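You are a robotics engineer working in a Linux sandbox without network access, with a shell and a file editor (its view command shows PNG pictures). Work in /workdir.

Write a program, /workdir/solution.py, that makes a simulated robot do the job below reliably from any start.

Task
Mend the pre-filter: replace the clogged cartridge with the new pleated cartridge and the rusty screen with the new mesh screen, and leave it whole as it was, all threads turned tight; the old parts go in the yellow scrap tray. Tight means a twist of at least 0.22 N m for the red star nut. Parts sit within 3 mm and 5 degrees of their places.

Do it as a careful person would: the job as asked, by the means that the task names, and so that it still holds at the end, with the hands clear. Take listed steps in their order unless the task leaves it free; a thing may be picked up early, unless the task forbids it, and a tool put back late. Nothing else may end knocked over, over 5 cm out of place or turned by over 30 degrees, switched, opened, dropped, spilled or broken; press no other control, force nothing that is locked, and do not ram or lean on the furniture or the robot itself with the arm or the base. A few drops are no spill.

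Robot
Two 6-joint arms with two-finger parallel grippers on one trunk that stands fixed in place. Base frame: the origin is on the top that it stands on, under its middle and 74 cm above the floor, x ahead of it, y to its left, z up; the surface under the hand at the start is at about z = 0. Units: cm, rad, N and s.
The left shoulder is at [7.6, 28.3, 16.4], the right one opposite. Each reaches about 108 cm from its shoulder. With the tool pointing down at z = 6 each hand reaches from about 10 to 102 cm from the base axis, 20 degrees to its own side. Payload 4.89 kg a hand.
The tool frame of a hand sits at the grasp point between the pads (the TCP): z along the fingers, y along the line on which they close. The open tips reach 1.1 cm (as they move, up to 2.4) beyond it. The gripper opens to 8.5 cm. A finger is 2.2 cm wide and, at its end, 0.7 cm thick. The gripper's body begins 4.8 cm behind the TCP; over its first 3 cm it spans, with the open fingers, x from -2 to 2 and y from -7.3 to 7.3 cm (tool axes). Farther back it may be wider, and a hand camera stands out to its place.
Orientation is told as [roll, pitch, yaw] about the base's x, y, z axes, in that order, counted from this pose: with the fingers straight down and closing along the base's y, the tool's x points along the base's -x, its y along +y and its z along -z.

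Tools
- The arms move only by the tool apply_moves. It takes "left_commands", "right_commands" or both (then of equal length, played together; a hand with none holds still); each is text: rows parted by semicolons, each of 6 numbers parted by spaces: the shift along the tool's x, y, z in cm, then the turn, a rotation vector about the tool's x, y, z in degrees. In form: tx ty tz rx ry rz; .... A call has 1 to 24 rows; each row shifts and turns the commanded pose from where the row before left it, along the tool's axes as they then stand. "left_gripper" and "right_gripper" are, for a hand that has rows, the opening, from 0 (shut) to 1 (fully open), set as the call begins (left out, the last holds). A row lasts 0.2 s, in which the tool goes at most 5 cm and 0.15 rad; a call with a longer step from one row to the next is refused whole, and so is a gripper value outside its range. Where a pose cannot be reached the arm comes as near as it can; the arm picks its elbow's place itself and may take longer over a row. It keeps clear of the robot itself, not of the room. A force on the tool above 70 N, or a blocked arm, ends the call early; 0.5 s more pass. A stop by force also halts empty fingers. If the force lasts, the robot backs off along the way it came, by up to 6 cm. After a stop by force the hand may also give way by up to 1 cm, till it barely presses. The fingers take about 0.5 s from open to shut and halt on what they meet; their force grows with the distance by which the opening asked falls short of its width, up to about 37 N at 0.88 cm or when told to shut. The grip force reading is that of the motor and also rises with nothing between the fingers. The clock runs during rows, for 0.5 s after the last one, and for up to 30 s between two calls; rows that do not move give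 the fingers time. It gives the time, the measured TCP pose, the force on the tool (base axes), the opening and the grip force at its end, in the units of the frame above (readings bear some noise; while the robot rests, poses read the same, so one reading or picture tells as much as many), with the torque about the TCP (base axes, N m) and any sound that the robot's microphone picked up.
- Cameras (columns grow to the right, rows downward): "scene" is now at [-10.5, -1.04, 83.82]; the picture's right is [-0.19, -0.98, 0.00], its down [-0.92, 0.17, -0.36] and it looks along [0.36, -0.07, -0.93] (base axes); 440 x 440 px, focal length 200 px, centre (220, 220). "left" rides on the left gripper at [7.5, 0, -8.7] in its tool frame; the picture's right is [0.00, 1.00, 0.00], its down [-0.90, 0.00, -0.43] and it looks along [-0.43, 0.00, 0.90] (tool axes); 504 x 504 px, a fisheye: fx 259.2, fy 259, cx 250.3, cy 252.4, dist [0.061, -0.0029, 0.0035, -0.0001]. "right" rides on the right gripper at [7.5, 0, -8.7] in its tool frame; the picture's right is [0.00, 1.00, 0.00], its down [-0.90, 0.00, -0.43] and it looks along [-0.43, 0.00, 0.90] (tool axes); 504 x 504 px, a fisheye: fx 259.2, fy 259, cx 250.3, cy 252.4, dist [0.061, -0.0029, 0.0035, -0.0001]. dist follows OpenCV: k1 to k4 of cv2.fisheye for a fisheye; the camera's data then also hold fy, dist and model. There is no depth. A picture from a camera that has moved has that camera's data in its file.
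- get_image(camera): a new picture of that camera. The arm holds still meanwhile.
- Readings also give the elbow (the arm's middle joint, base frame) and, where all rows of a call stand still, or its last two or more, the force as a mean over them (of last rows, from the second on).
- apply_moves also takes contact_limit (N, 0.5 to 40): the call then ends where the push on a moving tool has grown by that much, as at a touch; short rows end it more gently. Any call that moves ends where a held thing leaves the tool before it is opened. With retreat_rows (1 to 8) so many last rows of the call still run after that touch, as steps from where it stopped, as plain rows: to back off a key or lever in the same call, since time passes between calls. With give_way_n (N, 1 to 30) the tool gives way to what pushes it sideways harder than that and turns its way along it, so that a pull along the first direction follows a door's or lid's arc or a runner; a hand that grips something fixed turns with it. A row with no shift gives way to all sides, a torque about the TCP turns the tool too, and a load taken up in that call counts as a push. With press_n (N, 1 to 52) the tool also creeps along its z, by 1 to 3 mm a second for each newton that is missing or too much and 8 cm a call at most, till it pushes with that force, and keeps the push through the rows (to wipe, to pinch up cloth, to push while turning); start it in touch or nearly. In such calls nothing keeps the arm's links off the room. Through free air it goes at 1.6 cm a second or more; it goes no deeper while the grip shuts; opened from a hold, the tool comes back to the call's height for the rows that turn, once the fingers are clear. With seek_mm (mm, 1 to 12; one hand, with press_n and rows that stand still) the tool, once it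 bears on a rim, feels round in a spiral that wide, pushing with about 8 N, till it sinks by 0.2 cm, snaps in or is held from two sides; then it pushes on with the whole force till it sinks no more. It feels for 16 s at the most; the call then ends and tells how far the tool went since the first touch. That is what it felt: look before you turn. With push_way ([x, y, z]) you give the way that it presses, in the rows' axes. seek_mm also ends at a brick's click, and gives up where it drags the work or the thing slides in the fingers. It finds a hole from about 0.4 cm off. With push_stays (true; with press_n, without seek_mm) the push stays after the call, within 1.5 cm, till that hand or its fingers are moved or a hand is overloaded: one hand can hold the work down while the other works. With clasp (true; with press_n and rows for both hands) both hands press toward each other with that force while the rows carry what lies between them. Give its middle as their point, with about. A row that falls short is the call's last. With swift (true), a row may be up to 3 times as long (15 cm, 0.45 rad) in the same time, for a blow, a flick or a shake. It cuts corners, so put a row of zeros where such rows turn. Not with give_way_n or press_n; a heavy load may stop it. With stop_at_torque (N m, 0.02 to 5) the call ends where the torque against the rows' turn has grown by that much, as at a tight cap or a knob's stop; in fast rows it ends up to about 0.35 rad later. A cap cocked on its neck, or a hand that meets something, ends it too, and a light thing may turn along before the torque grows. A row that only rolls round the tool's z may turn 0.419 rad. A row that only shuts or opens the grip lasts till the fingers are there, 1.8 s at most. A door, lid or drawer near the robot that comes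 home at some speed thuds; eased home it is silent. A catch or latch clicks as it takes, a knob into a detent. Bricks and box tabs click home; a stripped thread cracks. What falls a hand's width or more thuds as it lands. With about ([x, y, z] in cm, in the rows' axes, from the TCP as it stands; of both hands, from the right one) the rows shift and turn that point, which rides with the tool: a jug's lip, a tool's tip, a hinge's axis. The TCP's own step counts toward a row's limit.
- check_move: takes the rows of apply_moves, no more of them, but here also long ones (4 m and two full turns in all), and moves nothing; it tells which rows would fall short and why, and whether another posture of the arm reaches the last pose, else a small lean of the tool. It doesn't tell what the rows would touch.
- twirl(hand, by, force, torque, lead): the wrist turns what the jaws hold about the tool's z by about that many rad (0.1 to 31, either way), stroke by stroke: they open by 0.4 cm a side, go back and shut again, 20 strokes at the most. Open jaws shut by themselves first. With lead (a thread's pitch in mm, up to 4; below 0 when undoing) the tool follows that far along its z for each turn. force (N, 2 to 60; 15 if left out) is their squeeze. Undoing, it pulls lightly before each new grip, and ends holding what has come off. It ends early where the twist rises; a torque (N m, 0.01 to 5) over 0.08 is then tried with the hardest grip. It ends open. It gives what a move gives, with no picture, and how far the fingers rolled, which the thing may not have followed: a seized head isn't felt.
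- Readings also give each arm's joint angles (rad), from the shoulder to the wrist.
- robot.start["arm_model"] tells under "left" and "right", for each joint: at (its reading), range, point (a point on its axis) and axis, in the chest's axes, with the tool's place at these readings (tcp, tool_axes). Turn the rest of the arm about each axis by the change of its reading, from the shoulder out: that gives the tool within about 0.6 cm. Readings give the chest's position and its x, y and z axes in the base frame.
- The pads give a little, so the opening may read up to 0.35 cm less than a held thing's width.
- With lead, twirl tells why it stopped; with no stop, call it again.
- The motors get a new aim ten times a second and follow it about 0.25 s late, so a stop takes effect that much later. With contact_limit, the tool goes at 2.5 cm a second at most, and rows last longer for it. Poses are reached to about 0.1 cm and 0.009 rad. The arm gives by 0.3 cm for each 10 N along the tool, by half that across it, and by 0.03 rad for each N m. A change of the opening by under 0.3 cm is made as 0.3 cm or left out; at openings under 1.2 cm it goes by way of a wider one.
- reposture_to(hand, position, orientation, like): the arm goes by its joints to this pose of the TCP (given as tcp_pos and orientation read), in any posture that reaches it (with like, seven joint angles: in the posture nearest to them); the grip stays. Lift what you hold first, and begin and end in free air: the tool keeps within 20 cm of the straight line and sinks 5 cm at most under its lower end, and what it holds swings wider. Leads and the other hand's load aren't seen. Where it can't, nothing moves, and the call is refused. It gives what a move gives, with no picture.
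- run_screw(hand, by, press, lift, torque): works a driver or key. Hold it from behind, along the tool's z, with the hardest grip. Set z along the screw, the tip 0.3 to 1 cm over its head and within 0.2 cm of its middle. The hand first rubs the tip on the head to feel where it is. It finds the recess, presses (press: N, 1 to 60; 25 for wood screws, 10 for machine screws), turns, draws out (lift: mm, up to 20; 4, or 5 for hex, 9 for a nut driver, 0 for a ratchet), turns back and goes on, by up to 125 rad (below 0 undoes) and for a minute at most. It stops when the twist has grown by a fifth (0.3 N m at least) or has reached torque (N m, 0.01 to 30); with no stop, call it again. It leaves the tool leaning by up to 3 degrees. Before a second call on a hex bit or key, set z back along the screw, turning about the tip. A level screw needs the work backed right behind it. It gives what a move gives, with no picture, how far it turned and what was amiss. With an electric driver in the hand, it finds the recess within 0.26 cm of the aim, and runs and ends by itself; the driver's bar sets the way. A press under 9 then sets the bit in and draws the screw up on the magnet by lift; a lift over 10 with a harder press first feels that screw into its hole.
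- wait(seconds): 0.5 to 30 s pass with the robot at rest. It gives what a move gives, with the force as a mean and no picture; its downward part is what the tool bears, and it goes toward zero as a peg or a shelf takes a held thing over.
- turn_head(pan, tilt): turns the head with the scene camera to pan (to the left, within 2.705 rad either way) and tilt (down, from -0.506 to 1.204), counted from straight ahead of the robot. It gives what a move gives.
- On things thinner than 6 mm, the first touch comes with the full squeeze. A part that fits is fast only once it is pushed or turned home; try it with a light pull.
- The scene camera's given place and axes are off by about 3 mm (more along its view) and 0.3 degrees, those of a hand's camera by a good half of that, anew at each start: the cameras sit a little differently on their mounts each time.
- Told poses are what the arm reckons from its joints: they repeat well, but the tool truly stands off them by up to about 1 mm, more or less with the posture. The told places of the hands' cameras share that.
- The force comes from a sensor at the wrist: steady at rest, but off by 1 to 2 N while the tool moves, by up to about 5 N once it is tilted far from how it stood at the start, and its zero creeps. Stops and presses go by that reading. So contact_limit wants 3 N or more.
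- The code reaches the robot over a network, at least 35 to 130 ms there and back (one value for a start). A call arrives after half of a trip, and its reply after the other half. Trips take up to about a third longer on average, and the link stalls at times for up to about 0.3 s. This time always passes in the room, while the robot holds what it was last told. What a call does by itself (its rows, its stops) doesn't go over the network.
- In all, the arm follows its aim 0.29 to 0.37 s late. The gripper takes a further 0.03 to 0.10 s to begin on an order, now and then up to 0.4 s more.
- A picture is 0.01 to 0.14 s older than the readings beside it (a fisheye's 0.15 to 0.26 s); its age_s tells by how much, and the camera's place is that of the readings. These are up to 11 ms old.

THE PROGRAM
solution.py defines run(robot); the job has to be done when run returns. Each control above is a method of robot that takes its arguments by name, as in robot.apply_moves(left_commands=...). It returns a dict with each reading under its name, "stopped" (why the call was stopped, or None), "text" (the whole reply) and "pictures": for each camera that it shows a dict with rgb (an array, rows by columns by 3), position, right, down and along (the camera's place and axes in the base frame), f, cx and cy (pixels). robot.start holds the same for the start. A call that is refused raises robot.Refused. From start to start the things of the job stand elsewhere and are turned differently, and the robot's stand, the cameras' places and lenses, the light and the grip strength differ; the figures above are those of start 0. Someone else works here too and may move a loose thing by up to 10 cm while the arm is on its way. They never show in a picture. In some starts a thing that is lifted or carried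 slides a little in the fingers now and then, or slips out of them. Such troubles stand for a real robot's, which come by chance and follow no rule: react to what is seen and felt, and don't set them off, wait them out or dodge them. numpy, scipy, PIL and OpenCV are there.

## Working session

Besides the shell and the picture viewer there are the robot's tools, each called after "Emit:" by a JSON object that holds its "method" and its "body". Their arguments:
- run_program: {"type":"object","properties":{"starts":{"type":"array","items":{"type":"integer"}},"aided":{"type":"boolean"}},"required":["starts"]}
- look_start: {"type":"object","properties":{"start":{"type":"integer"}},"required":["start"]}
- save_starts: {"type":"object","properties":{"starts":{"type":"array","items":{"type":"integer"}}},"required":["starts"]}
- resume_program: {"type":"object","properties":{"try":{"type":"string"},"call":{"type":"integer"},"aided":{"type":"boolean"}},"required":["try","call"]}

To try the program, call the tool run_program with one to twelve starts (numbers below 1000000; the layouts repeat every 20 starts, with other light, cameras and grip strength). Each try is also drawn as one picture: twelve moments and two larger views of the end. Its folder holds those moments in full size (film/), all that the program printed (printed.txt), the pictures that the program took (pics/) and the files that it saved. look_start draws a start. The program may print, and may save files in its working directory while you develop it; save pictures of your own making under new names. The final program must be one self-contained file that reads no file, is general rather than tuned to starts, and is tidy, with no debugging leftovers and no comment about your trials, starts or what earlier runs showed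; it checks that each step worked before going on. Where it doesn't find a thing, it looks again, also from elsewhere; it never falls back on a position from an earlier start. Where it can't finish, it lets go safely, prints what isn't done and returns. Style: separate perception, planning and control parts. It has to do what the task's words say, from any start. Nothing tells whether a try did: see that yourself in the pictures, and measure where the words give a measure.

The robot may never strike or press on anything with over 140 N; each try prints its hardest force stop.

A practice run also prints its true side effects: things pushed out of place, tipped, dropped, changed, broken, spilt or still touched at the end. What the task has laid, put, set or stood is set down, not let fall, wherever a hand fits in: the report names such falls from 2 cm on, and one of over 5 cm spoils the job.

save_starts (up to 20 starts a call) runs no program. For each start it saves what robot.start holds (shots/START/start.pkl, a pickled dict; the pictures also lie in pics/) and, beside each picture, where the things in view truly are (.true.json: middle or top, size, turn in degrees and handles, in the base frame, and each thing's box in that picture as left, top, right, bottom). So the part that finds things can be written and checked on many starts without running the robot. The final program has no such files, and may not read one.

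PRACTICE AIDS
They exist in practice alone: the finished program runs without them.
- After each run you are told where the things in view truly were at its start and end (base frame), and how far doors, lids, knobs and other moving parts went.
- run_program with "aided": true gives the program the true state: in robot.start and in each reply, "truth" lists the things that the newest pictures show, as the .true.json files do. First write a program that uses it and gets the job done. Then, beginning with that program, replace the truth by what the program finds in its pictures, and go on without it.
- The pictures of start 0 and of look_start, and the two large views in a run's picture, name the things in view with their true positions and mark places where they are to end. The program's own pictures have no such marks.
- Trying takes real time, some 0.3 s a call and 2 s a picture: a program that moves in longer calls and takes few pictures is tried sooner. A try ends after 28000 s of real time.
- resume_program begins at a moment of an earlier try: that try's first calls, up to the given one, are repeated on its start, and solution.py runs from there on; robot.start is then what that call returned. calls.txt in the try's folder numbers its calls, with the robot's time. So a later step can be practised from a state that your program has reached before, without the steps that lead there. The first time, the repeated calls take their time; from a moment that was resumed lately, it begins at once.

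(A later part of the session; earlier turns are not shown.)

```bash
cd /workdir; cat src/b_perception.py
```

```text
# ------------------------------------------------------------------------------------------ perception

ANY_AXIS = np.vstack([UP, level_direction(np.arange(0, 180, 12)),
                      *(unit(level_direction(np.arange(0, 360, step)) + rise * UP) for rise, step in ((2.0, 60), (0.7, 30)))])
TABLE = Rect(np.array([33.0, 0.0]), 0.0, (39.0, 60.0))
WOOD = np.array([176.0, 156.0, 126.0])      # the table's colour in neutral light
SURE = 0.2      # least evidence for a part that counts as found


class View:
    """A picture with its camera. `mount` corrects the camera's told place, in the camera's own axes."""

    def __init__(self, picture, mount=(0, 0, 0)):
        self.picture, self.mount = picture, mount
        self.log = np.log(picture['rgb'].astype(np.float32) + 15)
        self.axes = unit(np.array([picture[key] for key in ('right', 'down', 'along')], float))
        self.eye = np.array(picture['position'], float) + mount @ self.axes
        self.slopes = {}
        self.fresh = None       # where it shows something new (0 to 1), once it has been compared

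    def project(self, points):
        picture = self.picture
        local = (points - self.eye) @ self.axes.T
        off_axis = np.hypot(local[..., 0], local[..., 1]) + 1e-9
        angle = np.arctan2(off_axis, local[..., 2])
        if picture.get('model') == 'fisheye':
            spread = angle * np.polyval([*picture['dist'][::-1], 1], angle ** 2)
        else:
            spread = np.tan(np.minimum(angle, 1.5))
        focal = np.array([picture['f'], picture.get('fy', picture['f'])])
        return local[..., :2] * (spread / off_axis)[..., None] * focal + [picture['cx'], picture['cy']]

    def pixel_size(self, point):
        return np.linalg.norm(point - self.eye) / self.picture['f']

    def sample(self, image, pixels):
        return map_coordinates(image, [pixels[..., 1], pixels[..., 0]], order=1, cval=0)

    def compare(self, earlier=None):
        """Note what differs from an earlier view from the same place or, without one, from its surroundings."""
        earlier = earlier or View({**self.picture, 'rgb': cv2.medianBlur(self.picture['rgb'], 61)}, self.mount)
        points = grid(around(self.eye[0], 20, 10), around(self.eye[1], 40, 10), [0])
        warp, _ = cv2.findHomography(earlier.project(points), self.project(points))
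        usual = cv2.warpPerspective(earlier.log, warp, self.log.shape[1::-1], borderMode=cv2.BORDER_REPLICATE)
        change = cv2.GaussianBlur(self.log - usual, (0, 0), 1.0)
        self.fresh = np.clip(np.abs(change - np.median(change, axis=(0, 1))).max(-1) / 0.1 - 0.8, 0, 1)
        return self

    def mask(self, colour):
        """Where the picture has this colour, judged by channel ratios so that shade matters little."""
        red, green, blue = np.moveaxis(cv2.GaussianBlur(self.log, (0, 0), 0.8), -1, 0)
        neutral = (np.abs(blue - red - 0.1) < 0.3) & (np.abs(red - green) < 0.2)
        return {'red': (red - green > 0.35) & (blue - green > -0.3),
                'yellow': (green - blue > 0.4) & (red - green < 0.35),
                'blue': (blue - red > 0.3) & (blue - green > 0.12),
                'grey': neutral & (green < 5.0),
                'black': neutral & (green < 4.6),
                'pale': (np.abs(blue - red - 0.1) < 0.25) & (green > 4.2),
                'rust': (red - blue > 0.3) & (green < 4.8),
                'white': 4 * cv2.morphologyEx(blue - np.abs(red - blue), cv2.MORPH_CLOSE, np.ones((7, 7))),
                'clear': green > 3.8}[colour].astype(np.float32)

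    def edge_strength(self, points, tangents, blur):
        """How clearly (0 to 1) the picture has an edge at each point that runs along its tangent."""
        if blur not in self.slopes:
            smooth = cv2.GaussianBlur(self.log, (0, 0), blur)
            shade = smooth.mean(-1, keepdims=True)
            down, right = np.gradient(np.dstack([shade, 1.5 * (smooth - shade)]), axis=(0, 1))
            gain = 2 * np.pi * (blur ** 2 + 1)
            self.slopes[blur] = [gain * (a * b).sum(-1) for a, b in ((right, right), (right, down), (down, down))]
        pixels = self.project(points)
        u, v = np.moveaxis(unit(self.project(points + 0.01 * tangents) - pixels), -1, 0)
        xx, xy, yy = (self.sample(slope, pixels) for slope in self.slopes[blur])
        across = np.sqrt(np.maximum(xx * v * v - 2 * xy * u * v + yy * u * u, 0))
        along = np.sqrt(np.maximum(xx * u * u + 2 * xy * u * v + yy * v * v, 0))
        excess = np.maximum(across - 1.5 * along, 0)
        return excess / (excess + 0.15)


def white_balance(picture):
    """Gains that undo a camera's colour cast, from an overview in which the table's wood is the one large warm thing."""
    view = View(picture)
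    pixels = view.project(grid(np.arange(0, 50, 1.5), np.arange(-45, 46, 1.5), [0]))
    colours = np.column_stack([view.sample(channel, pixels) for channel in np.moveaxis(picture['rgb'], -1, 0)])
    colours = colours[colours.min(1) > 30]
    by_warmth = colours[np.argsort(colours[:, 0] / colours[:, 2])]
    return WOOD / np.median(by_warmth[int(0.6 * len(colours)):int(0.85 * len(colours))], axis=0)


def balanced(picture, gains):
    return {**picture, 'rgb': np.clip(picture['rgb'] * gains, 0, 255).astype(np.uint8)}


def ring(axes, count):
    """Unit vectors all round each of the axes."""
    start = unit(np.cross(axes, [0.01, 0.9, 0.4]))[..., None, :]
    angles = np.arange(count)[:, None] * 2 * np.pi / count
    return np.cos(angles) * start + np.sin(angles) * np.cross(axes[..., None, :], start)


def smoothness(part, places, view):
    """How well (0 to 1) circles describe the part's outline: seen from near above, the nut is a star."""
    near = view.pixel_size(places.top.mean(0)) < 0.14
    return 1 - (part is NUT and near) * places.axis[:, 2] ** 2


def outline(part, places, view):
    """The edges that a part shows to the camera at each of many places: their points, tangents and weights."""
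    top, axis, eye = places.top[:, None], places.axis[:, None], view.eye
    over = dot(eye - top, axis)
    level = eye - top - over * axis
    outward = ring(places.axis, 36)
    tangent = np.cross(axis, outward)
    side_pixels = (dot(level, outward) - part.radius) * part.height * view.picture['f'] / (length(eye - top) + part.height / 2) ** 2
    facing = np.clip(side_pixels / 3 - 0.5, 0, 1)
    smooth = smoothness(part, places, view)[:, None, None]
    edges = []
    for centre, ahead in ((top, over), (top - part.height * axis, -over - part.height)):
        share = 1 - part.height / np.maximum(-ahead, part.height)
        crossing = (1 - share) * level + share * part.bore * outward[:, ::2]
        through = np.clip(0.5 + 10 * (part.bore - length(crossing)), 0, 1) * (share > 0) * (part is not DOME)
        edges += [(centre + part.radius * outward, tangent,
                   smooth * np.where(ahead > 0, 1 - facing * (1 - part.plain), facing)),
                  (centre + part.bore * outward[:, ::2], tangent[:, ::2], np.where(ahead > 0, part.plain, through))]
    cosine = np.minimum(part.radius / (length(level) + 1e-9), 1)
    drops = np.linspace(0.1, 0.9, 8)[:, None] * part.height * axis
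    shown = np.minimum(part.height * length(np.cross(unit(eye - top), axis)) / part.radius, 2.5) * 0.7
    for side in (-1, 1):
        flank = cosine * unit(level) + side * np.sqrt(1 - cosine ** 2) * np.cross(axis, unit(level))
        edges.append((top + part.radius * flank - drops, axis, smooth * np.clip(6 - 7 * cosine, 0, 1) * shown))
    return [np.concatenate(column, axis=1) for column in zip(*(np.broadcast_arrays(*edge) for edge in edges))]


def evidence(view, part, places, blur):
    """What a view says for each of the places.

    Edges along the part's outline count for it and missing ones against; so does, in a view that has been
    compared, what is new and what is not inside the outline.
    """
    points, tangents, weights = outline(part, places, view)
    scores = ((view.edge_strength(points, tangents, blur) - 0.3) * weights[..., 0]).sum(1)
    scores /= 18 * part.plain + 36 * smoothness(part, places, view)
    if view.fresh is not None:
        inside = 0.8 * points[:, ::3] + 0.2 * places.middle(part)[:, None]
        scores += 0.6 * (view.sample(view.fresh, view.project(inside)).mean(1) - 0.85)
    return scores


def match(views, part, places, blur):
    """The evidence of the best view for each of the places; the others only add to it, as the part may be hidden there."""
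    batches = [places[start:start + 2000] for start in range(0, len(places.top), 2000)]
    scores = np.sort([np.concatenate([evidence(view, part, batch, blur) for batch in batches]) for view in views], axis=0)
    return scores[-1] + np.maximum(scores[:-1], 0).sum(0)


def colour_share(view, part, places):
    """The share of the top face, or of a lying part's wall, that has the part's colour, for each of the places."""
    face = places.top[:, None] + (0.4 * part.bore + 0.55 * part.radius) * ring(places.axis, 9)
    across = part.radius * unit(np.cross(places.axis, view.eye - places.top))
    drops, offsets = grid([0.25, 0.5, 0.75], [-0.6, 0, 0.6]).T[..., None]
    wall = places.top[:, None] - drops * part.height * places.axis[:, None] + offsets * across[:, None]
    fresh = 1 if view.fresh is None else view.fresh
    return np.where(places.stands(), *(view.sample(fresh * view.mask(colour), view.project(points)).mean(1)
                                       for colour, points in ((part.colour, face), (part.side, wall))))


def climb(views, part, placed, steps, doubts):
    """Fit the few values that `placed` turns into places; each is zero at first and free by about its doubt."""
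    values = np.zeros(len(steps))
    offsets = grid(*len(steps) * [[0, -1, 1]]) * steps
    for blur, scale in ((2.5, 2.0), (1.5, 1.0), (1.0, 0.5), (1.0, 0.2)):
        for _ in range(8):
            trials = values + scale * offsets
            scores = match(views, part, placed(trials), blur)
            best = np.argmax(scores - 0.005 * np.sum((trials / doubts) ** 2, axis=1))
            values = trials[best]
            if best == 0:
                break
    return placed(values[None])[0], scores[best]


def refine(views, part, place, height_doubt=0.15):
    """Fit a resting part's place to the views: (place, score). One that is not upright may lean on something."""
    sight, tilts = unit(np.mean([view.eye for view in views], axis=0) - place.top), ring(place.axis, 4)[:2]
    pixel = min(view.pixel_size(place.top) for view in views)
    count = 3 if place.upright() else 5

    def placed(values):
        values = np.pad(values, ((0, 0), (0, 5 - count)))
        middles = place.middle(part) + values[:, :2] @ np.eye(3)[:2] + values[:, 2:3] * sight / max(sight[2], 0.5)
        axes = unit(place.axis + values[:, 3:] @ tilts)
        return Place(middles + axes * part.height / 2, axes)

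    doubts = [np.inf, np.inf, height_doubt if count == 3 else 0.6, 0.2, 0.2]
    return climb(views, part, placed, [pixel, pixel, 0.12, 0.04, 0.04][:count], doubts[:count])


def fits_among(views, part, places, count=3, least=SURE):
    """Fit the part to the views from the likeliest few of many places. Returns the good fits, the best first."""
    share = np.max([colour_share(view, part, places) for view in views], axis=0)
    places, share = places[share > 0.55], share[share > 0.55]
    if not len(share):
        return []
    scores = share * (match(views, part, places, 2.5) + 1)
    fits = []
    while len(fits) < count and scores.max() > 0:
        guess = places[scores.argmax()]
        fits.append(refine(views, part, guess))
        alike = (length(places.middle(part) - guess.middle(part)) < part.radius) & (np.abs(dot(places.axis, guess.axis)) > 0.95)
        scores[alike[:, 0]] = 0
    fits.sort(key=lambda fit: fit[1] + 0.25 * fit[0].upright(), reverse=True)
    return [place for place, score in fits if score > least]


def spots_near(view, near, reach):
    """Points on the table round a point, as close together as the picture can tell them apart."""
    step = max(2 * view.pixel_size(near), reach / 70)
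    spots = grid(around(near[0], reach, step), around(near[1], reach, step))
    return spots[np.linalg.norm(spots - near[:2], axis=1) < reach + step]


def find_standing(view, part, world, near, reach):
    """The part standing within `reach` of a point, or None."""
    return first(fits_among([view], part, world.resting_places(part, spots_near(view, near, reach), [UP])))


def find_standing_anywhere(views, part, world):
    """The part standing somewhere under the camera in one of the views, or None."""
    return first(find_standing(View(view.picture, view.mount), part, world, at_height(view.eye, 0), 34) for view in views)


def find_stray(views, part, world):
    """The part in any attitude among what is new in the compared views, or None."""
    spots = TABLE.centre + grid(*(around(0, half, 0.5) for half in TABLE.half))
    middles = np.column_stack([spots, world.floor(spots) + part.radius])
    fresh = sum(view.sample(cv2.blur(view.fresh, (7, 7)), view.project(middles)) for view in views)
    fits = fits_among(views, part, world.resting_places(part, spots[fresh > 0.3 * len(views)], ANY_AXIS), 10, 2.5 * SURE)
    place = first(fit for fit in fits if world.has_room(part, fit))
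    if place and place.upright():
        return Place(at_height(place.middle(part), world.floor(place.top) + part.height), UP)
    return place


def find_nut_on_rod(view, near, reach):
    spots = spots_near(view, at_height(near, NUT.seat), reach)
    tops = np.column_stack([spots, np.full(len(spots), NUT.seat)])
    return first(fits_among([view], NUT, Place(tops, np.broadcast_to(UP, tops.shape))))


def find_held(view, part, expected):
    """The part in the fingers, which may have slid down since it was last seen, or None."""
    ahead = unit(np.cross(view.axes[0], UP))

    def placed(values):
        return Place(expected.top - values[:, :1] * UP + values[:, 1:] * ahead, np.tile(expected.axis, (len(values), 1)))

    doubts = np.array([0.7, 0.4 if part.lean else 0.005])
    guesses = grid(np.arange(-0.3, 2.5, 0.1), around(0, 0.8, 0.1) if part.lean else [0])
    guess = guesses[np.argmax(evidence(view, part, placed(guesses), 1.5) - 0.005 * np.sum((guesses / doubts) ** 2, axis=1))]
    place, score = climb([view], part, lambda values: placed(guess + values), [0.05, 0.03], doubts)
    return place if score > SURE / 2 else None


def find_rod_tip(view, near, reach):
    """The rod's flat tip, a bright disc in a darker ring, or None."""
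    outward = ring(UP, 16)
    shade = cv2.GaussianBlur(view.log.mean(-1), (0, 0), 0.7)
    tip, contrast = at_height(near, ROD_TOP), 0
    for span, step in ((reach, 0.08), (0.2, 0.02)):
        tips = grid(around(tip[0], span, step), around(tip[1], span, step), [ROD_TOP])
        inner, outer = (view.sample(shade, view.project(tips[:, None] + factor * ROD_TIP_RADIUS * outward))
                        for factor in (0.7, 1.4))
        scores = np.sort(inner - outer, axis=1)[:, :12].mean(1)
        contrast = scores.max()
        tip = tips[scores >= contrast - 0.1 * abs(contrast)].mean(0) if step < 0.05 else tips[scores.argmax()]
    return tip[:2] if contrast > 0.15 else None


def calibrate(sightings):
    """The rod's axis and the hand camera's offset, from the nut's top as it was found in several views."""
    def misses(values):
        top, mount = at_height(values, NUT.seat), values[2:]
        aside = [np.cross(top - view.eye - mount @ view.axes, unit(seen - view.eye)) for view, seen in sightings]
        return np.concatenate([np.ravel(aside) / 0.02, mount / 0.17])

    values = least_squares(misses, np.r_[sightings[0][1][:2], 0, 0, 0]).x
    return values[:2], values[2:]


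def find_rectangle(views, colours, half, face, middles, yaws):
    """Find a rectangular face of one colour: (Rect, score from 0 to 1).

    `face` holds its middle and its two half sides, in the axes of the Rect that it stands on.
    """
    middle, one, other = np.array(face, float)
    steps = np.linspace(-0.9, 0.9, 7)[:, None]
    masks = [sum(view.mask(colour) for colour in colours) for view in views]

    def border(margin):
        return middle + np.vstack([sign * (out + margin * unit(out)) + steps * along
                                   for out, along in ((one, other), (other, one)) for sign in (-1, 1)])

    def shown(poses, points):
        cos, sin = np.cos(np.radians(poses[:, 2:])), np.sin(np.radians(poses[:, 2:]))
        x, y, z = points.T
        placed = np.stack([poses[:, :1] + cos * x - sin * y, poses[:, 1:2] + sin * x + cos * y, z + 0 * cos], -1)
        return np.array([view.sample(mask, view.project(placed)) for view, mask in zip(views, masks)])

    poses = np.array([(*xy, yaw) for xy in middles for yaw in yaws])
    for margin, step, turn in ((1.5, 0.5, 2.0), (0.7, 0.15, 0.6), (0.5, 0.1, 0.3)):
        scores = np.clip(shown(poses, border(-margin)) - shown(poses, border(margin)), -1, 1).mean((0, 2))
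        x, y, yaw = poses[scores > scores.max() - 0.005].mean(0) if margin < 1 else poses[scores.argmax()]
        poses = grid(around(x, 4 * step, step), around(y, 4 * step, step), around(yaw, 4 * turn, turn))
    return Rect(np.array([x, y]), yaw, half), scores.max()


def level_face(half, z):
    return (0, 0, z), (half[0], 0, 0), (0, half[1], 0)


WORK_AREA = grid(np.arange(5, 62, 1.5), np.arange(-40, 41, 1.5))


def find_board(views):
    return find_rectangle(views, ('blue', 'yellow'), BOARD_HALF, level_face(BOARD_HALF, BOARD_TOP), WORK_AREA, range(-90, 90, 6))


def find_tray(views, near=None):
    middles = WORK_AREA if near is None else near + grid(*2 * [around(0, 12, 1.5)])
    return find_rectangle(views, ('yellow',), TRAY_HALF, level_face(TRAY_HALF, TRAY_RIM), middles, range(-90, 90, 10))


def find_leaflet(views):
    depth, width = LEAFLET_HALF
    face = ((0, 0, LEAFLET_HEIGHT / 2), (depth, 0, LEAFLET_HEIGHT / 2), (0, width, 0))
    return find_rectangle(views, ('white',), LEAFLET_HALF, face, WORK_AREA, range(-60, 61, 5))
```

```bash
cd /workdir; cat src/c_planning.py
```

```text
# -------------------------------------------------------------------------------------------- planning

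DOWN = np.diag([-1.0, 1.0, -1.0])       # the tool's axes with the fingers straight down
CRUISE = 25.0                           # height of the TCP between places
FULL_OPENING = 8.5


def turn_about_z(degrees):
    return Rotation.from_euler('z', degrees, degrees=True)


@dataclass
class Pose:
    """A pose of the TCP. The heading is not wrapped, so it also tells how far the wrist is wound."""
    position: np.ndarray
    heading: float
    swing: np.ndarray       # rotation vector (rad) away from straight down, in the heading's axes

    @classmethod
    def of(cls, position, rotation, near_heading):
        across = (turn_about_z(-near_heading) * rotation).apply([0, 1, 0])
        heading = near_heading + np.degrees(np.arctan2(-across[0], across[1]))
        return cls(np.array(position, float), heading, (turn_about_z(-heading) * rotation).as_rotvec())

    @classmethod
    def leaning(cls, position, heading, lean=0.0):
        return cls(np.array(position, float), heading, np.radians([0.0, lean, 0.0]))

    def rotation(self):
        return turn_about_z(self.heading) * Rotation.from_rotvec(self.swing)

    def axes(self):
        return self.rotation().as_matrix() @ DOWN

    def shifted(self, shift):
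        return Pose(self.position + shift, self.heading, self.swing)

    def raised_to(self, z):
        return self.shifted(UP * max(z - self.position[2], 0))

    def way_out(self):
        """The steepest way up along which the open fingers pass what is between them."""
        across = self.axes()[:, 1]
        return unit(UP - across[2] * across)

    def backed_off(self, distance):
        """The pose so far back on the way in, which is straight down but for its last piece."""
        return self.shifted(min(distance, 4.5) * self.way_out() + max(distance - 4.5, 0) * UP)

    def is_like(self, other):
        return (np.linalg.norm(self.position - other.position) < 1.5
                and (self.rotation().inv() * other.rotation()).magnitude() < np.radians(22))

    def toward(self, other, share):
        return Pose(*(a + share * (b - a) for a, b in zip(vars(self).values(), vars(other).values())))

    def to_tool(self, place):
        return Place((place.top - self.position) @ self.axes(), place.axis @ self.axes())

    def to_base(self, place):
        return Place(self.position + self.axes() @ place.top, self.axes() @ place.axis)


@dataclass
class Grip:
    """A pose of the hand round a part at a place, and how far the fingers open for it."""
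    pose: Pose
    place: Place
    opening: float


def hold_for(part, lean, along=None):
    """The part's place in the tool's axes when a hand that leans so far holds it upright."""
    axis = Pose.leaning([0, 0, 0], 0, lean).axes()[2]
    return Place((along or part.along) * UP + part.bite * axis, axis)


def lean_of(hold):
    return np.degrees(np.arctan2(hold.axis[0], -hold.axis[2]))


def opening_for(part):
    return 2 * part.radius + (2.6 if part.lean else 2.2)


def tip_length(opening):
    """How far the fingertips reach beyond the TCP."""
    return np.sqrt(5.71 ** 2 - (opening / 2 - 0.49) ** 2) - 3.25


def lowest_tip(pose, opening):
    """The lowest point of the fingertips' ends; of level ones, that midway between the fingers."""
    x, y, z = pose.axes().T
    return (pose.position + tip_length(opening) * z - 1.1 * x * np.clip(20 * x[2], -1, 1)
            - (opening / 2 + 0.7) * y * np.clip(20 * y[2], -1, 1))


def meets_pads(part, pose, place):
    """Whether the shut fingers would have the part's widest line well between their pads."""
    hold = pose.to_tool(place)
    x, _, z = (hold.top - np.linspace(0.1, 0.9, 17)[:, None] * part.height * hold.axis).T
    return np.any((np.abs(x) < 0.9) & (z < tip_length(2 * part.radius) - 0.25))


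def pose_for(hold, place, heading):
    """The pose that puts a part, held like that, at this place. The heading turns the hand about the part's axis."""
    plain = Pose.leaning([0, 0, 0], heading, lean_of(hold))
    axis = plain.to_base(hold).axis
    righting = Rotation.from_rotvec(unit(np.cross(axis, place.axis)) * np.arccos(np.clip(axis @ place.axis, -1, 1)))
    pose = Pose.of([0, 0, 0], righting * plain.rotation(), heading if place.upright() else -40)
    return pose.shifted(place.top - pose.to_base(hold).top)


def interpolate(start, waypoints, step, turn_step=0.13):
    """Poses from the start through the waypoints, at most `step` cm and `turn_step` rad apart."""
    poses = []
    for goal in waypoints:
        angle = np.hypot(np.radians(goal.heading - start.heading), np.linalg.norm(goal.swing - start.swing))
        count = max(1, int(np.ceil(max(np.linalg.norm(goal.position - start.position) / step, angle / turn_step))))
        poses += [start.toward(goal, (i + 1) / count) for i in range(count)]
        start = goal
    return poses


def hand_spheres(opening):
    """Spheres (x, y, z, radius) in the tool's axes that cover the fingers, the gripper and its camera."""
    tip = tip_length(opening)
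    finger = [(x, opening / 2 + 0.35, tip - 0.35, 0.4) for x in (-0.75, 0, 0.75)]
    finger += [(x, opening / 2 + 0.45, tip - back, 0.65) for x in (-0.55, 0.55) for back in (1.3, 2.4, 3.5)]
    finger += [(0, opening / 2 + 1.4, tip - 4.0, 1.4), (0, opening / 2 + 1.9, tip - 5.5, 1.5),
               (0, 2.5, -6.2, 1.9), (0, 5.0, -6.8, 1.9), (0, 5.0, -8.8, 1.9)]
    body = [(0, 0, -10, 3.9), (0, 0, -13, 3.9), (4.5, 0, -12, 2.5), (7.5, 0, -10.5, 2.6)]
    return np.vstack([finger, np.array(finger) * [1, -1, 1, 1], body])


def part_spheres(part, place):
    drops = np.linspace(0, part.height, 4)[:, None]
    return np.column_stack([place.top - drops * place.axis, np.full(4, part.radius)])


class Arm:
    """The left arm's links for a pose of its tool, with the elbow up."""
    SHOULDER_OFFSET, ELBOW_OFFSET, WRIST_OFFSET, WRIST_LENGTH, TOOL_LENGTH = 13.8, 13.1, 12.7, 10.0, 24.2
    UPPER_ARM, FOREARM = 42.5, 39.2

    def __init__(self, start):
        self.base = np.array(start['arm_model']['left']['point'][0]) + start['chest position']

    def spheres(self, pose):
        """Spheres (x, y, z, radius) along the links, or None where the pose is out of reach."""
        pointing = pose.axes()[:, 2]
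        wrist = pose.position - self.TOOL_LENGTH * pointing
        x, y, _ = wrist - self.base
        sine = (self.SHOULDER_OFFSET - self.ELBOW_OFFSET + self.WRIST_OFFSET) / np.hypot(x, y)
        if sine > 0.95:
            return None
        azimuth = np.arctan2(y, x) + np.arcsin(sine)
        hinge = np.array([-np.sin(azimuth), np.cos(azimuth), 0])
        middle = wrist - self.WRIST_LENGTH * unit(np.cross(pointing, hinge))
        forearm_end = middle + self.WRIST_OFFSET * hinge
        shoulder = self.base - (self.SHOULDER_OFFSET - self.ELBOW_OFFSET) * hinge
        span = np.linalg.norm(forearm_end - shoulder)
        way = (forearm_end - shoulder) / span
        along = (span ** 2 + self.UPPER_ARM ** 2 - self.FOREARM ** 2) / (2 * span)
        if along > self.UPPER_ARM:
            return None
        elbow = shoulder + along * way + np.sqrt(self.UPPER_ARM ** 2 - along ** 2) * np.cross(way, hinge)
        beside = -self.ELBOW_OFFSET * hinge
        links = [(shoulder + beside, elbow + beside, 6.5), (elbow, forearm_end, 5.0),
                 (forearm_end + 2 * hinge, middle, 5.0), (middle + 0.2 * (middle - wrist), wrist, 5.0),
                 (wrist - 2 * pointing, wrist + 10 * pointing, 5.0)]
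        return np.vstack([np.linspace([*a, radius], [*b, radius], 2 + int(np.linalg.norm(a - b) / 3))
                          for a, b, radius in links])


def cylinder_distance(points, place, radius, height):
    offset = points - place.top
    axial = offset @ place.axis
    radial = np.linalg.norm(offset - axial[..., None] * place.axis, axis=-1)
    return box_distance(np.stack([radial - radius, np.abs(axial + height / 2) - height / 2], -1))


def block_distance(points, rect, top):
    return box_distance(np.stack([rect.outside(points), points[..., 2] - top], -1))


@dataclass
class World:
    """What is known of the things on the table."""
    board: Rect
    tray: Rect
    leaflet: Rect
    rod: np.ndarray     # where its axis meets the table
    fitted: dict        # the heights of the tops of the parts on the rod
    loose: dict         # the places of the parts that rest elsewhere

    def under_rod(self, half):
        return Rect(self.rod, self.board.yaw, half)

    def floor(self, spots):
        """The height of what a thing would rest on at each spot."""
        levels = ((self.tray, TRAY_FLOOR), (self.under_rod(PLATE_HALF), PLATE_TOP), (self.board, BOARD_TOP))
        return np.select([rect.outside(spots) < 0 for rect, _ in levels], [top for _, top in levels])

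    def on_level_ground(self, part, place):
        """Whether a standing part is clear of the edges that could tip it."""
        return not any(-0.3 < rect.outside(place.top) < part.radius + 1.0 for rect in (self.board, self.under_rod(PLATE_HALF)))

    def in_tray(self, part):
        return part in self.loose and self.tray.outside(self.loose[part].middle(part)) < -1.5

    def move_tray(self, tray):
        """Note a new place of the tray, and of what it holds."""
        for part in filter(self.in_tray, self.loose):
            self.loose[part].top = at_height(tray.centre + self.tray.local(self.loose[part].top) @ tray.axes(),
                                             self.loose[part].top[2])
        self.tray = tray

    def has_room(self, part, places):
        """Whether the part could be at each of the places without reaching far into something else."""
        core = np.array([places.top - share * part.height * places.axis for share in (0.15, 0.5, 0.85)])
        return (self.distance(core, (part,)).min(0) > 0.55 * part.radius) & (TABLE.outside(core[1]) < 0)

    def resting_places(self, part, spots, axes):
        """The places of a part that rests on each of the spots with each of the axes, where it has room."""
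        spots = np.column_stack([spots, self.floor(spots)])
        spots, axes = np.repeat(spots, len(axes), axis=0), np.tile(axes, (len(spots), 1))
        rise = np.abs(axes[:, 2:]) * part.height / 2 + length(axes[:, :2]) * part.radius
        places = Place(spots + rise * UP + axes * part.height / 2, axes)
        return places[self.has_room(part, places)]

    def distance(self, points, skip=()):
        """How far the points are from the nearest thing, leaving out the skipped parts or the 'filter'.

        The room beyond the table's far and left edges counts as taken.
        """
        z = points[..., 2]
        depth, width = self.leaflet.half
        across, along = np.moveaxis(self.leaflet.local(points), -1, 0)
        slope = unit(np.array([-LEAFLET_HEIGHT, 2 * depth]))
        distances = [box_distance(np.stack([(across + depth) * slope[0] + z * slope[1], np.abs(along) - width,
                                            z - LEAFLET_HEIGHT], -1)),
                     box_distance(np.stack([np.abs(self.tray.outside(points) + 0.2) - 0.3, z - TRAY_RIM], -1)),
                     (TABLE.centre + TABLE.half - points[..., :2]).min(-1)]
        if 'filter' not in skip:
            distances += [cylinder_distance(points, Place(at_height(self.rod, top), UP), radius, top)
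                          for radius, top in ((BOWL_RADIUS, BOWL_TOP), (DOME.radius, NUT.seat))]
            distances.append(block_distance(points, self.under_rod(PORTS_HALF), PORTS_TOP))
        distances += [cylinder_distance(points, place, part.radius, part.height)
                      for part, place in self.loose.items() if part not in skip]
        return np.min(distances, axis=0)

    def on_rod(self, height):
        return Place(at_height(self.rod, height), UP)

    def place_of(self, part):
        return self.loose.get(part) or self.on_rod(self.fitted.get(part, part.seat))


class Planner:
    """Chooses grips, routes and free spots that keep the arm, the hand and its load clear of the things."""

    def __init__(self, arm, world):
        self.arm, self.world = arm, world

    def clearance(self, poses, opening, load=(), skip=()):
        """The least gap along the poses, or the first below zero. `load` holds a held part's spheres in the tool's axes."""
        tool = np.vstack([hand_spheres(opening), *load])
        body = tool[:, 2] < -4
        least = np.inf
        for pose in poses:
            links = self.arm.spheres(pose)
            if links is None:
                return -np.inf
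            points = pose.position + tool[:, :3] @ pose.axes().T
            least = min(least, np.min(self.world.distance(points, skip) - tool[:, 3]),
                        np.min((points[:, 2] - self.world.floor(points) - tool[:, 3])[body]),
                        np.min(np.minimum(self.world.distance(links[:, :3]), links[:, 2]) - links[:, 3] - 1.0))
            if least < 0:
                break
        return least

    def off_the_floor(self, part, pose, opening):
        """The pose, drawn back as far as the fingertips need, open or shut on the part."""
        tips = np.array([lowest_tip(pose, width) for width in (opening, 2 * part.radius)])
        return pose.shifted(pose.way_out() / pose.way_out()[2] * max(0, *(self.world.floor(tips) + 0.15 - tips[:, 2])))

    def approaches(self, part, hold, place, preferred=-20, opening=None):
        """Grips that have the part, held like that, at the place and that can be come down to, the best first."""
        opening = opening or opening_for(part)
        skip = (part, 'filter') if np.linalg.norm(place.top[:2] - self.world.rod) < 1 else (part,)
        ranked = []
        for heading in np.arange(-220, 140, 10) + (0 if place.upright() else bearing(place.axis)):
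            pose = pose_for(hold, place, heading)
            roll = np.degrees(np.arccos(pose.way_out()[2]))
            if np.linalg.norm(pose.swing) > np.radians(65) or roll > 45:
                continue
            pose = self.off_the_floor(part, pose, opening)
            entry = pose.backed_off(4.5)
            gap = self.clearance(interpolate(pose, [pose, entry, entry.raised_to(CRUISE)], 2.5), opening, skip=skip)
            if gap > 0.05:
                cost = abs(pose.heading - preferred) / 60 + roll / 12 - min(gap, 2.5)
                ranked.append((cost, heading, Grip(pose, place, opening)))
        return [grip for *_, grip in sorted(ranked)]

    def grips(self, part, place, rights_it=False):
        """Ways to take a resting part, the best first.

        One that lies is best taken with a lean that lets the hand stand it up by a quarter turn, and one that
        stands on its head with one that lets it be laid down. In a corner the fingers open less and go less deep.
        """
        ends = [place, place.flipped(part)]
        if place.stands():
            leans = dict.fromkeys((part.lean, 0, 15, -15, 30)) if place.axis[2] > 0 else (40, -40)
            options = [(lean, end) for lean in leans for end in ends if end.axis[2] > 0]
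        else:
            options = [(lean, end) for lean in (-35, 55, -45, 45) for end in (ends[:1] if part in ONE_WAY_UP else ends)]
            options += [(lean, end) for lean in (() if rights_it else (90, -90, 70, -70, 50, -50)) for end in ends]
        snug = (2 * part.radius + 1.1, tip_length(2 * part.radius) - 0.4)
        for opening, along in [(opening_for(part), part.along)] + [snug] * (not rights_it):
            for lean, end in options:
                for grip in self.approaches(part, hold_for(part, lean, along), end, opening=opening):
                    if meets_pads(part, grip.pose, end):
                        yield Grip(grip.pose, place if part in ONE_WAY_UP else end, opening)

    def routes(self, start, goal, opening, load):
        """Clear ways up, across and down to the goal, the shortest first."""
        hang = max((np.linalg.norm(sphere[:3]) for spheres in load for sphere in spheres), default=0)
        for extra in (0, 7, 14):
            height = max(CRUISE, NUT.seat + 2 + hang) + extra
            up, over = start.raised_to(height), goal.raised_to(height)
            middle = up.toward(over, 0.5)
            outer = at_height([self.world.rod[0] + 11, 0.5 * middle.position[1]], middle.position[2])
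            for across in ([over], [Pose(outer, middle.heading, 0.5 * middle.swing), over]):
                if self.clearance(interpolate(up, across, 3.0), opening, load) > 0.1:
                    yield [up, *across, goal]

    def level_places(self, part, wish, axes=(UP,)):
        """Free, level places on the board or the table, the nearest to the wish first."""
        world = self.world
        spots = grid(np.arange(12, 50, 1.0), np.arange(-35, 36, 1.0))
        points = np.column_stack([spots, np.full(len(spots), 2.0)])
        size = part.radius if axes[0][2] else max(part.radius, 0.3 * part.height)
        room = np.minimum(world.distance(points, (part,)), world.tray.outside(spots)) - size
        level = np.minimum(np.abs(world.board.outside(spots)), world.under_rod(PLATE_HALF).outside(spots)) > size + 1.4
        costs = np.linalg.norm((spots - wish) * (2, 1), axis=1) - 2 * np.minimum(room, 5)
        return self.spread(part, spots, np.where(level & (room > 2.5), costs, np.inf), axes)

    def parking_places(self, part):
        """Places on the bare table in front of the filter, away from the new parts."""
        return self.level_places(part, self.world.rod + (13.5, -3 if part is DOME else -12))

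    def regrip_places(self, part, hold):
        """Places to put a badly held part: upright if the hand can stand it up, else lying where it can do so next."""
        if abs(lean_of(hold)) < 60:
            return self.level_places(part, self.world.rod + (4, 14)) if part.lean else self.parking_places(part)
        lying = self.level_places(part, self.world.rod + (14, 0), level_direction(np.array([-90, 90, -45, 45])))
        return (place for place in lying if any(self.grips(part, place, rights_it=True)))

    def tray_places(self, part):
        """Free places in the tray; the first part goes to the end near the robot, to leave room for the second."""
        tray = self.world.tray
        spots = tray.centre + grid(np.arange(-4, 4.5, 1.0), np.arange(-2, 2.5, 1.0)) @ tray.axes()
        room = self.world.distance(np.column_stack([spots, np.full(len(spots), 3.0)]), (part,)) - part.radius
        return self.spread(part, spots, np.where(room > 0.5, 0.1 * spots[:, 0] - np.minimum(room, 2.9), np.inf), (UP,))

    def spread(self, part, spots, costs, axes):
        for _ in range(10):
            if not np.isfinite(costs.min()):
                return
            spot = spots[costs.argmin()]
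            places = self.world.resting_places(part, spot[None], axes)
            yield from (places[i] for i in range(len(places.top)))
            costs = np.where(np.linalg.norm(spots - spot, axis=1) < 2.5, np.inf, costs)
```

```bash
cd /workdir; cat src/d_control.py
```

```text
# --------------------------------------------------------------------------------------------- control

class Hand:
    """One arm: turns poses into rows, and keeps its readings and the pose that it is told to hold."""
    ROWS_PER_CALL = 24

    def __init__(self, robot, side):
        self.robot, self.side = robot, side
        model = robot.start['arm_model'][side]
        self.winding = np.zeros(7)
        self.winding[[0, 6]] = np.sign([model['axis'][0][2], -np.dot(model['axis'][6], model['tool_axes'][2])])
        self.held_width = None
        self.read(robot.start)
        self.aim = self.pose

    def read(self, reply):
        def reading(name):
            return np.array(reply[f'{self.side}_{name}'], float)

        self.joints, self.width = reading('joint angles'), float(reading('width'))
        self.force, self.torque = reading('contact_force'), reading('torque')
        self.pose = Pose.of(reading('tcp_pos'), Rotation.from_euler('xyz', reading('orientation')),
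                            np.degrees(self.winding @ self.joints))

    def rows(self, poses):
        rows = []
        for before, after in zip([self.aim, *poses], poses):
            axes = before.axes()
            turn = Rotation.from_matrix(axes.T @ after.axes()).as_rotvec(degrees=True)
            rows.append(' '.join(f'{value:.4f}' for value in (*(after.position - before.position) @ axes, *turn)))
        return {f'{self.side}_commands': ';'.join(rows)}

    def can_follow(self, waypoints):
        poses = interpolate(self.aim, waypoints, 8.0, 0.4)
        picks = np.unique(np.linspace(0, len(poses) - 1, self.ROWS_PER_CALL).round().astype(int))
        return 'fall short' not in self.robot.check_move(**self.rows([poses[i] for i in picks]))['text']

    def play(self, poses, opening=None, **options):
        """Run the poses as rows. Returns whether all of them ran; raises if the held part is lost."""
        if opening is not None:
            options[f'{self.side}_gripper'] = min(opening / FULL_OPENING, 1.0)
        for start in range(0, len(poses), self.ROWS_PER_CALL):
            batch = poses[start:start + self.ROWS_PER_CALL]
            reply = self.robot.apply_moves(**self.rows(batch), **options)
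            self.read(reply)
            miss = np.linalg.norm(self.pose.position - batch[-1].position)
            halted = reply['stopped'] or miss > 0.7
            gave_way = 'press_n' in options or ('contact_limit' in options and miss > 0.25)
            self.aim = self.pose if halted or gave_way else batch[-1]
            if self.held_width and (self.width < self.held_width - 0.6 or 'left the tool' in (reply['stopped'] or '')):
                self.held_width = None
                raise Slipped('it slipped out of the fingers')
            if halted:
                return False
        return True

    def move(self, *waypoints, step=4.5, opening=None):
        """Go through free air and come to rest, so that a picture may follow."""
        if not self.play(interpolate(self.aim, waypoints, step) + 2 * [waypoints[-1]], opening):
            raise Trouble('the arm did not get where it was sent')

    def trim(self, goal, tolerance=0.035):
        """Go to a near pose and take out what the joints' friction leaves of the way."""
        self.move(goal, step=2.5)
        for _ in range(3):
            if np.linalg.norm((self.pose.position - goal.position)[:2]) < tolerance:
                return
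            self.aim = self.pose
            self.move(goal)

    def feel(self, goal, limit=4.0, step=0.3):
        """Creep toward a pose. Returns whether something was touched on the way."""
        return not self.play(interpolate(self.aim, [goal], step), contact_limit=limit)

    def press(self, force, seek_mm):
        """Press straight down and feel round for the hole."""
        self.play(2 * [self.aim], press_n=force, seek_mm=seek_mm, push_way=list(-UP @ self.aim.axes()))

    def rest(self, seconds=0.5):
        self.read(self.robot.wait(seconds=seconds))

    def shut_on(self, part):
        """Shut the fingers. Returns whether they hold something as wide as the part."""
        self.play([self.aim], 0.0)
        if -0.3 < self.width - 2 * part.radius < 0.5:
            self.held_width = self.width
        return bool(self.held_width)

    def open(self, opening):
        self.held_width = None
        self.play([self.aim], opening)

    def middle_heading(self):
        """The heading at which the wrist is in the middle of its range, with the fingers down."""
        return np.degrees(self.winding[0] * self.joints[0])
```

```bash
cd /workdir; sed -n 1,270p src/e_job.py
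```

```text
# --------------------------------------------------------------------------------------------- the job

STROKE = 360 * 6 / 7        # six of the nut's seven lobes, so that each new grip finds it the same way
SEATED, TIGHT = 0.10, 0.33  # N m
NEAR_STATIONS = ((28, 20), (32, 2), (29, -16))     # where the hand's camera overlooks the work from
FAR_STATIONS = (((46, 42), (54, 28)), ((46, -32), (54, -20)))
STATION_HEIGHT = 36.0
RIGHT_ARM_AWAY = (((45, -50, 44), -30), ((20, -76, 44), -80), ((-15, -67, 44), -125))


class Job:
    def __init__(self, robot):
        self.robot = robot
        self.hand = Hand(robot, 'left')
        self.mount = np.zeros(3)
        self.gains = None                   # of the hand camera's colour channels
        self.world = self.planner = None
        self.held = self.hold = None        # the part in the fingers, and its place in the tool's axes
        self.held_true = False              # whether it is held straight, as fitting it needs
        self.first_pictures = {}            # what each near station showed before anything was touched
        self.failed_poses = []              # of grips that did not take hold
        self.strays = set()                 # parts that had to be searched for and have not been held straight since

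    # Looking

    def look(self):
        picture = self.robot.get_image(camera='left')['pictures']['left']
        if self.gains is None:
            self.gains = white_balance(picture)
        return View(balanced(picture, self.gains), self.mount)

    def clear_the_view(self):
        """Swing the right arm round to its side, out of the left one's way."""
        right = Hand(self.robot, 'right')
        right.move(right.aim.raised_to(44), *(Pose.leaning(position, heading) for position, heading in RIGHT_ARM_AWAY))

    def survey(self):
        """Find the board, the tray, the leaflet, the filter and the new parts."""
        views = []
        for station in NEAR_STATIONS:
            self.hand.move(self.hand.aim.raised_to(STATION_HEIGHT), Pose.leaning(at_height(station, STATION_HEIGHT), 0))
            views.append(self.look())
            self.first_pictures[station] = views[-1].picture
        scene = self.robot.start['pictures']['scene']
        for view in views:
            overview = View(balanced(scene, white_balance(scene)))
            found = [find([overview, view]) for find in (find_board, find_tray, find_leaflet)]
            board = found[0][0]
            nut = find_nut_on_rod(view, board.centre, 12)
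            if nut and min(score for _, score in found) > 0.35:
                break
            self.robot.turn_head(pan=0.0, tilt=1.15)
            scene = self.robot.get_image(camera='scene')['pictures']['scene']
        else:
            raise Trouble('the filter, its board, the tray or the leaflet was not found')
        fitted = {part: part.seat for part in (OLD_CARTRIDGE, OLD_SCREEN, DOME, COLLAR, NUT)}
        self.world = World(*(rect for rect, _ in found), nut.top[:2], fitted, {})
        self.planner = Planner(Arm(self.robot.start), self.world)
        for part in (NEW_CARTRIDGE, NEW_SCREEN):
            self.world.loose[part] = find_standing_anywhere(views, part, self.world) or self.search(part, board.centre)

    def look_from(self, stations):
        """Views from high over the table, each compared with the first one from its station if there is one."""
        views = []
        for station in stations:
            with suppress(NoWay):
                self.travel([Pose.leaning(at_height(station, STATION_HEIGHT), 0)], FULL_OPENING)
                earlier = self.first_pictures.get(station)
                views.append(self.look().compare(earlier and View(earlier, self.mount)))
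        return views

    def search(self, part, origin):
        """Look over the whole table for a part. One that lies is taken to have toppled away from the origin."""
        self.strays.add(part)
        for stations in (NEAR_STATIONS, *FAR_STATIONS, NEAR_STATIONS):
            views = self.look_from(stations)
            place = views and (find_stray(views, part, self.world) or find_standing_anywhere(views, part, self.world))
            if place:
                ahead = UP if place.stands() else place.middle(part) - at_height(origin, part.radius)
                return place if place.axis @ ahead > 0 else place.flipped(part)
        raise Trouble(f'the {part.name} was not found')

    def locate(self, part, last):
        """Find a part afresh: by feel on the rod if its foot was last near that, else wherever it has got to."""
        world = self.world
        world.fitted.pop(part, None)
        world.loose.pop(part, None)
        if np.linalg.norm(last[:2] - world.rod) < 15:
            self.come_over_rod(part, part.seat)
            height = self.feel_top(part)
            if height:
                world.fitted[part] = height
                return
        world.loose[part] = self.search(part, last)

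    def look_at_tray(self):
        views = self.look_from(NEAR_STATIONS[1:])
        if views:
            tray, score = find_tray(views, self.world.tray.centre)
            if score > 0.5:
                self.world.move_tray(tray)

    def centre_on_nut(self):
        """See the nut from above and from two opposite sides; that fixes the rod's axis and the camera's offset."""
        hand, world = self.hand, self.world
        over = Pose.leaning(at_height(world.rod, NUT.seat + 4), -20)
        self.travel([over.shifted(7.5 * level_direction(over.heading))], opening_for(NUT))
        sightings = []
        for turn in (None, 180, 0):
            if turn is not None:
                hand.move(Pose.leaning(at_height(world.rod, NUT.seat + 4), hand.middle_heading() - STROKE / 2 + turn))
            view = self.look()
            nut = find_nut_on_rod(view, world.rod, 3 if sightings else 12)
            if not nut:
                raise Trouble('the nut was not found on the filter')
            sightings.append((view, nut.top))
            world.rod = nut.top[:2]
        world.rod, self.mount = calibrate(sightings)

    def measure_slide(self, view):
        """See how far the held part has slid down in the fingers, and note its new hold."""
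        expected = self.hand.pose.to_base(self.hold)
        place = find_held(view, self.held, expected)
        if not place:
            return 0.0
        self.hold = self.hand.pose.to_tool(place)
        return expected.top[2] - place.top[2]

    def feel_top(self, part, top=None):
        """Feel with the fingertips for the part's top, on its seat or at this point. Returns its height, or None."""
        hand, opening = self.hand, 2.4 if part.lean else 1.5
        top = self.world.on_rod(part.seat).top if top is None else top
        pose = Pose.leaning([0, 0, 0], hand.aim.heading, 5 * round(np.degrees(hand.aim.swing[1]) / 5))
        pose = pose.shifted(top - lowest_tip(pose, opening))
        start = hand.aim.raised_to(pose.position[2] + 3.2)
        hand.move(start, pose.raised_to(start.position[2]), step=2.5)
        hand.open(opening)
        hand.feel(pose.shifted(-1.2 * UP))
        height = lowest_tip(hand.pose, opening)[2]
        hand.move(hand.aim.shifted(2 * UP), step=2.5)
        return height if height > top[2] - 0.4 else None

    def feel_way_up(self, dome):
        """The clear dome's ends look alike, so feel whether the upper one is the closed one."""
        place = self.world.loose[dome]
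        place = place if place.axis[2] > 0 else place.flipped(dome)
        self.come_over(self.planner.grips(dome, place), dome.bite + 7)
        self.world.loose[dome] = place if self.feel_top(dome, place.top) else place.flipped(dome)

    # Carrying

    def travel(self, goals, opening=None):
        """Go to the first of the goals that a clear route leads to; empty fingers take this opening on the way."""
        hand = self.hand
        load, opening = ([part_spheres(self.held, self.hold)], None) if self.held else ([], opening)
        for goal in goals:
            for route in self.planner.routes(hand.aim, goal, opening or hand.width, load):
                if hand.can_follow(route):
                    return hand.move(*route, step=3.0 if self.held else 4.5, opening=opening)
        raise NoWay('there is no clear way for the arm')

    def come_over(self, grips, distance):
        """Travel to within this distance of the first of the grips that is in reach, and return that grip."""
        hand = self.hand
        for grip in grips:
            pose = grip.pose
            if hand.can_follow([hand.aim.raised_to(CRUISE + 7), pose.raised_to(CRUISE + 7), pose.shifted(-0.8 * UP)]):
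                with suppress(NoWay):
                    self.travel([pose.backed_off(distance)], grip.opening)
                    return grip
        raise NoWay('there is no clear way for the hand')

    def take_hold(self, part, grip, limit):
        """Come in the last piece of the way and shut the fingers on the part."""
        hand = self.hand
        hand.feel(grip.pose, limit, 0.5)
        if hand.pose.position[2] > grip.pose.position[2] + 0.5 or not hand.shut_on(part):
            self.failed_poses.append(grip.pose)
            hand.open(grip.opening)
            hand.move(hand.aim.backed_off(6), step=2.5)
            raise Trouble(f'the {part.name} could not be gripped')
        self.held, self.hold = part, hand.pose.to_tool(grip.place)
        self.hold.top[1] = 0
        self.hold.axis = unit(self.hold.axis * (1, 0, 1))

    def let_go(self):
        """Open the fingers and rise clear of the part."""
        part, self.held = self.held, None
        self.hand.open(opening_for(part) - 0.6)
        self.hand.move(self.hand.aim.backed_off(part.bite + 3.5), step=2.0)

    def come_over_rod(self, part, height, preferred=-20):
        grips = self.planner.approaches(part, hold_for(part, part.lean), self.world.on_rod(height), preferred)
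        return self.come_over(grips, ROD_TOP + 3.2 - part.seat + part.bite)

    def grip_on_rod(self, part, preferred=-20):
        """Grip the topmost part on the rod."""
        height = self.world.fitted[part]
        grip = self.come_over_rod(part, height, preferred)
        self.hand.trim(grip.pose.backed_off(part.bite + 2.5))
        self.take_hold(part, grip, 6.0)
        self.held_true = height < part.seat + 0.3

    def draw_off(self):
        """Lift the held part clear of the rod."""
        hand, part = self.hand, self.held
        start, foot = hand.aim, hand.pose.to_base(self.hold).top[2] - part.height
        if hand.feel(start.shifted(UP * max(ROD_TOP + 2.0 - foot, 0.1)), 15.0, 0.5):
            hand.feel(start, 15.0, 0.5)
            raise Slipped(f'the {part.name} sticks on the rod')
        self.world.fitted.pop(part, None)

    def aim_anew(self, part, grip):
        """Look at the standing part between the open fingers, and move the grip to where it is now."""
        known = grip.place if grip.place.axis[2] > 0 else grip.place.flipped(part)
        seen = find_standing(self.look(), part, self.world, known.middle(part), 1.0)
        if seen and np.linalg.norm(seen.top - known.top) < 1.2:
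            pose = self.planner.off_the_floor(part, grip.pose.shifted(seen.top - known.top), grip.opening)
            return Grip(pose, seen if known is grip.place else seen.flipped(part), grip.opening)
        if part not in self.strays:
            raise Trouble(f'the {part.name} is no longer where it was')
        return grip

    def pick_up(self, part):
        """Grip a loose part where it now rests, and lift it."""
        hand, world = self.hand, self.world
        if part is DOME and part in self.strays and world.loose[part].upright():
            self.feel_way_up(part)
        grips = (grip for grip in self.planner.grips(part, world.loose[part]) if not any(map(grip.pose.is_like, self.failed_poses)))
        grip = self.come_over(grips, part.bite + 7)
        if grip.place.upright():
            for _ in range(2):
                grip = self.aim_anew(part, grip)
                hand.move(grip.pose.backed_off(part.bite + 3), step=2.5)
        else:
            hand.move(grip.pose.backed_off(4.5), step=2.5)
        self.take_hold(part, grip, 5.0)
        del world.loose[part]
        self.held_true = (grip.place.upright() and world.on_level_ground(part, grip.place)
                          and abs(lean_of(self.hold) - part.lean) < 3)
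        if self.held_true:
            self.strays.discard(part)
            seen, score = refine([self.look()], part, hand.pose.to_base(self.hold), 0.01)
            if score > SURE and np.linalg.norm(seen.top - grip.place.top) < 0.6:
                self.hold.top = hand.pose.to_tool(seen).top
        hand.move(hand.aim.backed_off(2), step=1.0)

    def carry_to(self, places):
        """Bring the held part over the first of the places that can be reached. Returns the grip that it is to end in."""
        return self.come_over((grip for place in places for grip in self.planner.approaches(self.held, self.hold, place)), 5.5)

    def set_down(self, grip):
        """Lower the held part till it rests, let go, and see where it has come to be."""
        part, place, world = self.held, grip.place, self.world
        if not self.hand.feel(grip.pose.shifted(-2.5 * UP), 4.0, 0.4):
            raise Trouble(f'the {part.name} found nothing to rest on')
        world.loose[part] = place
        self.let_go()
        seen = place.upright() and find_standing(self.look(), part, world, place.middle(part), 1.5)
        world.loose[part] = seen or self.search(part, place.flipped(part).top)

    def put_aside(self):
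        self.set_down(self.carry_to(self.planner.regrip_places(self.held, self.hold)))

    def recover(self, part):
        """Let a part that has slipped out of the fingers come to rest, and find it."""
        self.held = None
        self.hand.open(opening_for(part))
        self.hand.rest(3.0)
        self.locate(part, self.hand.pose.to_base(self.hold).flipped(part).top)
```

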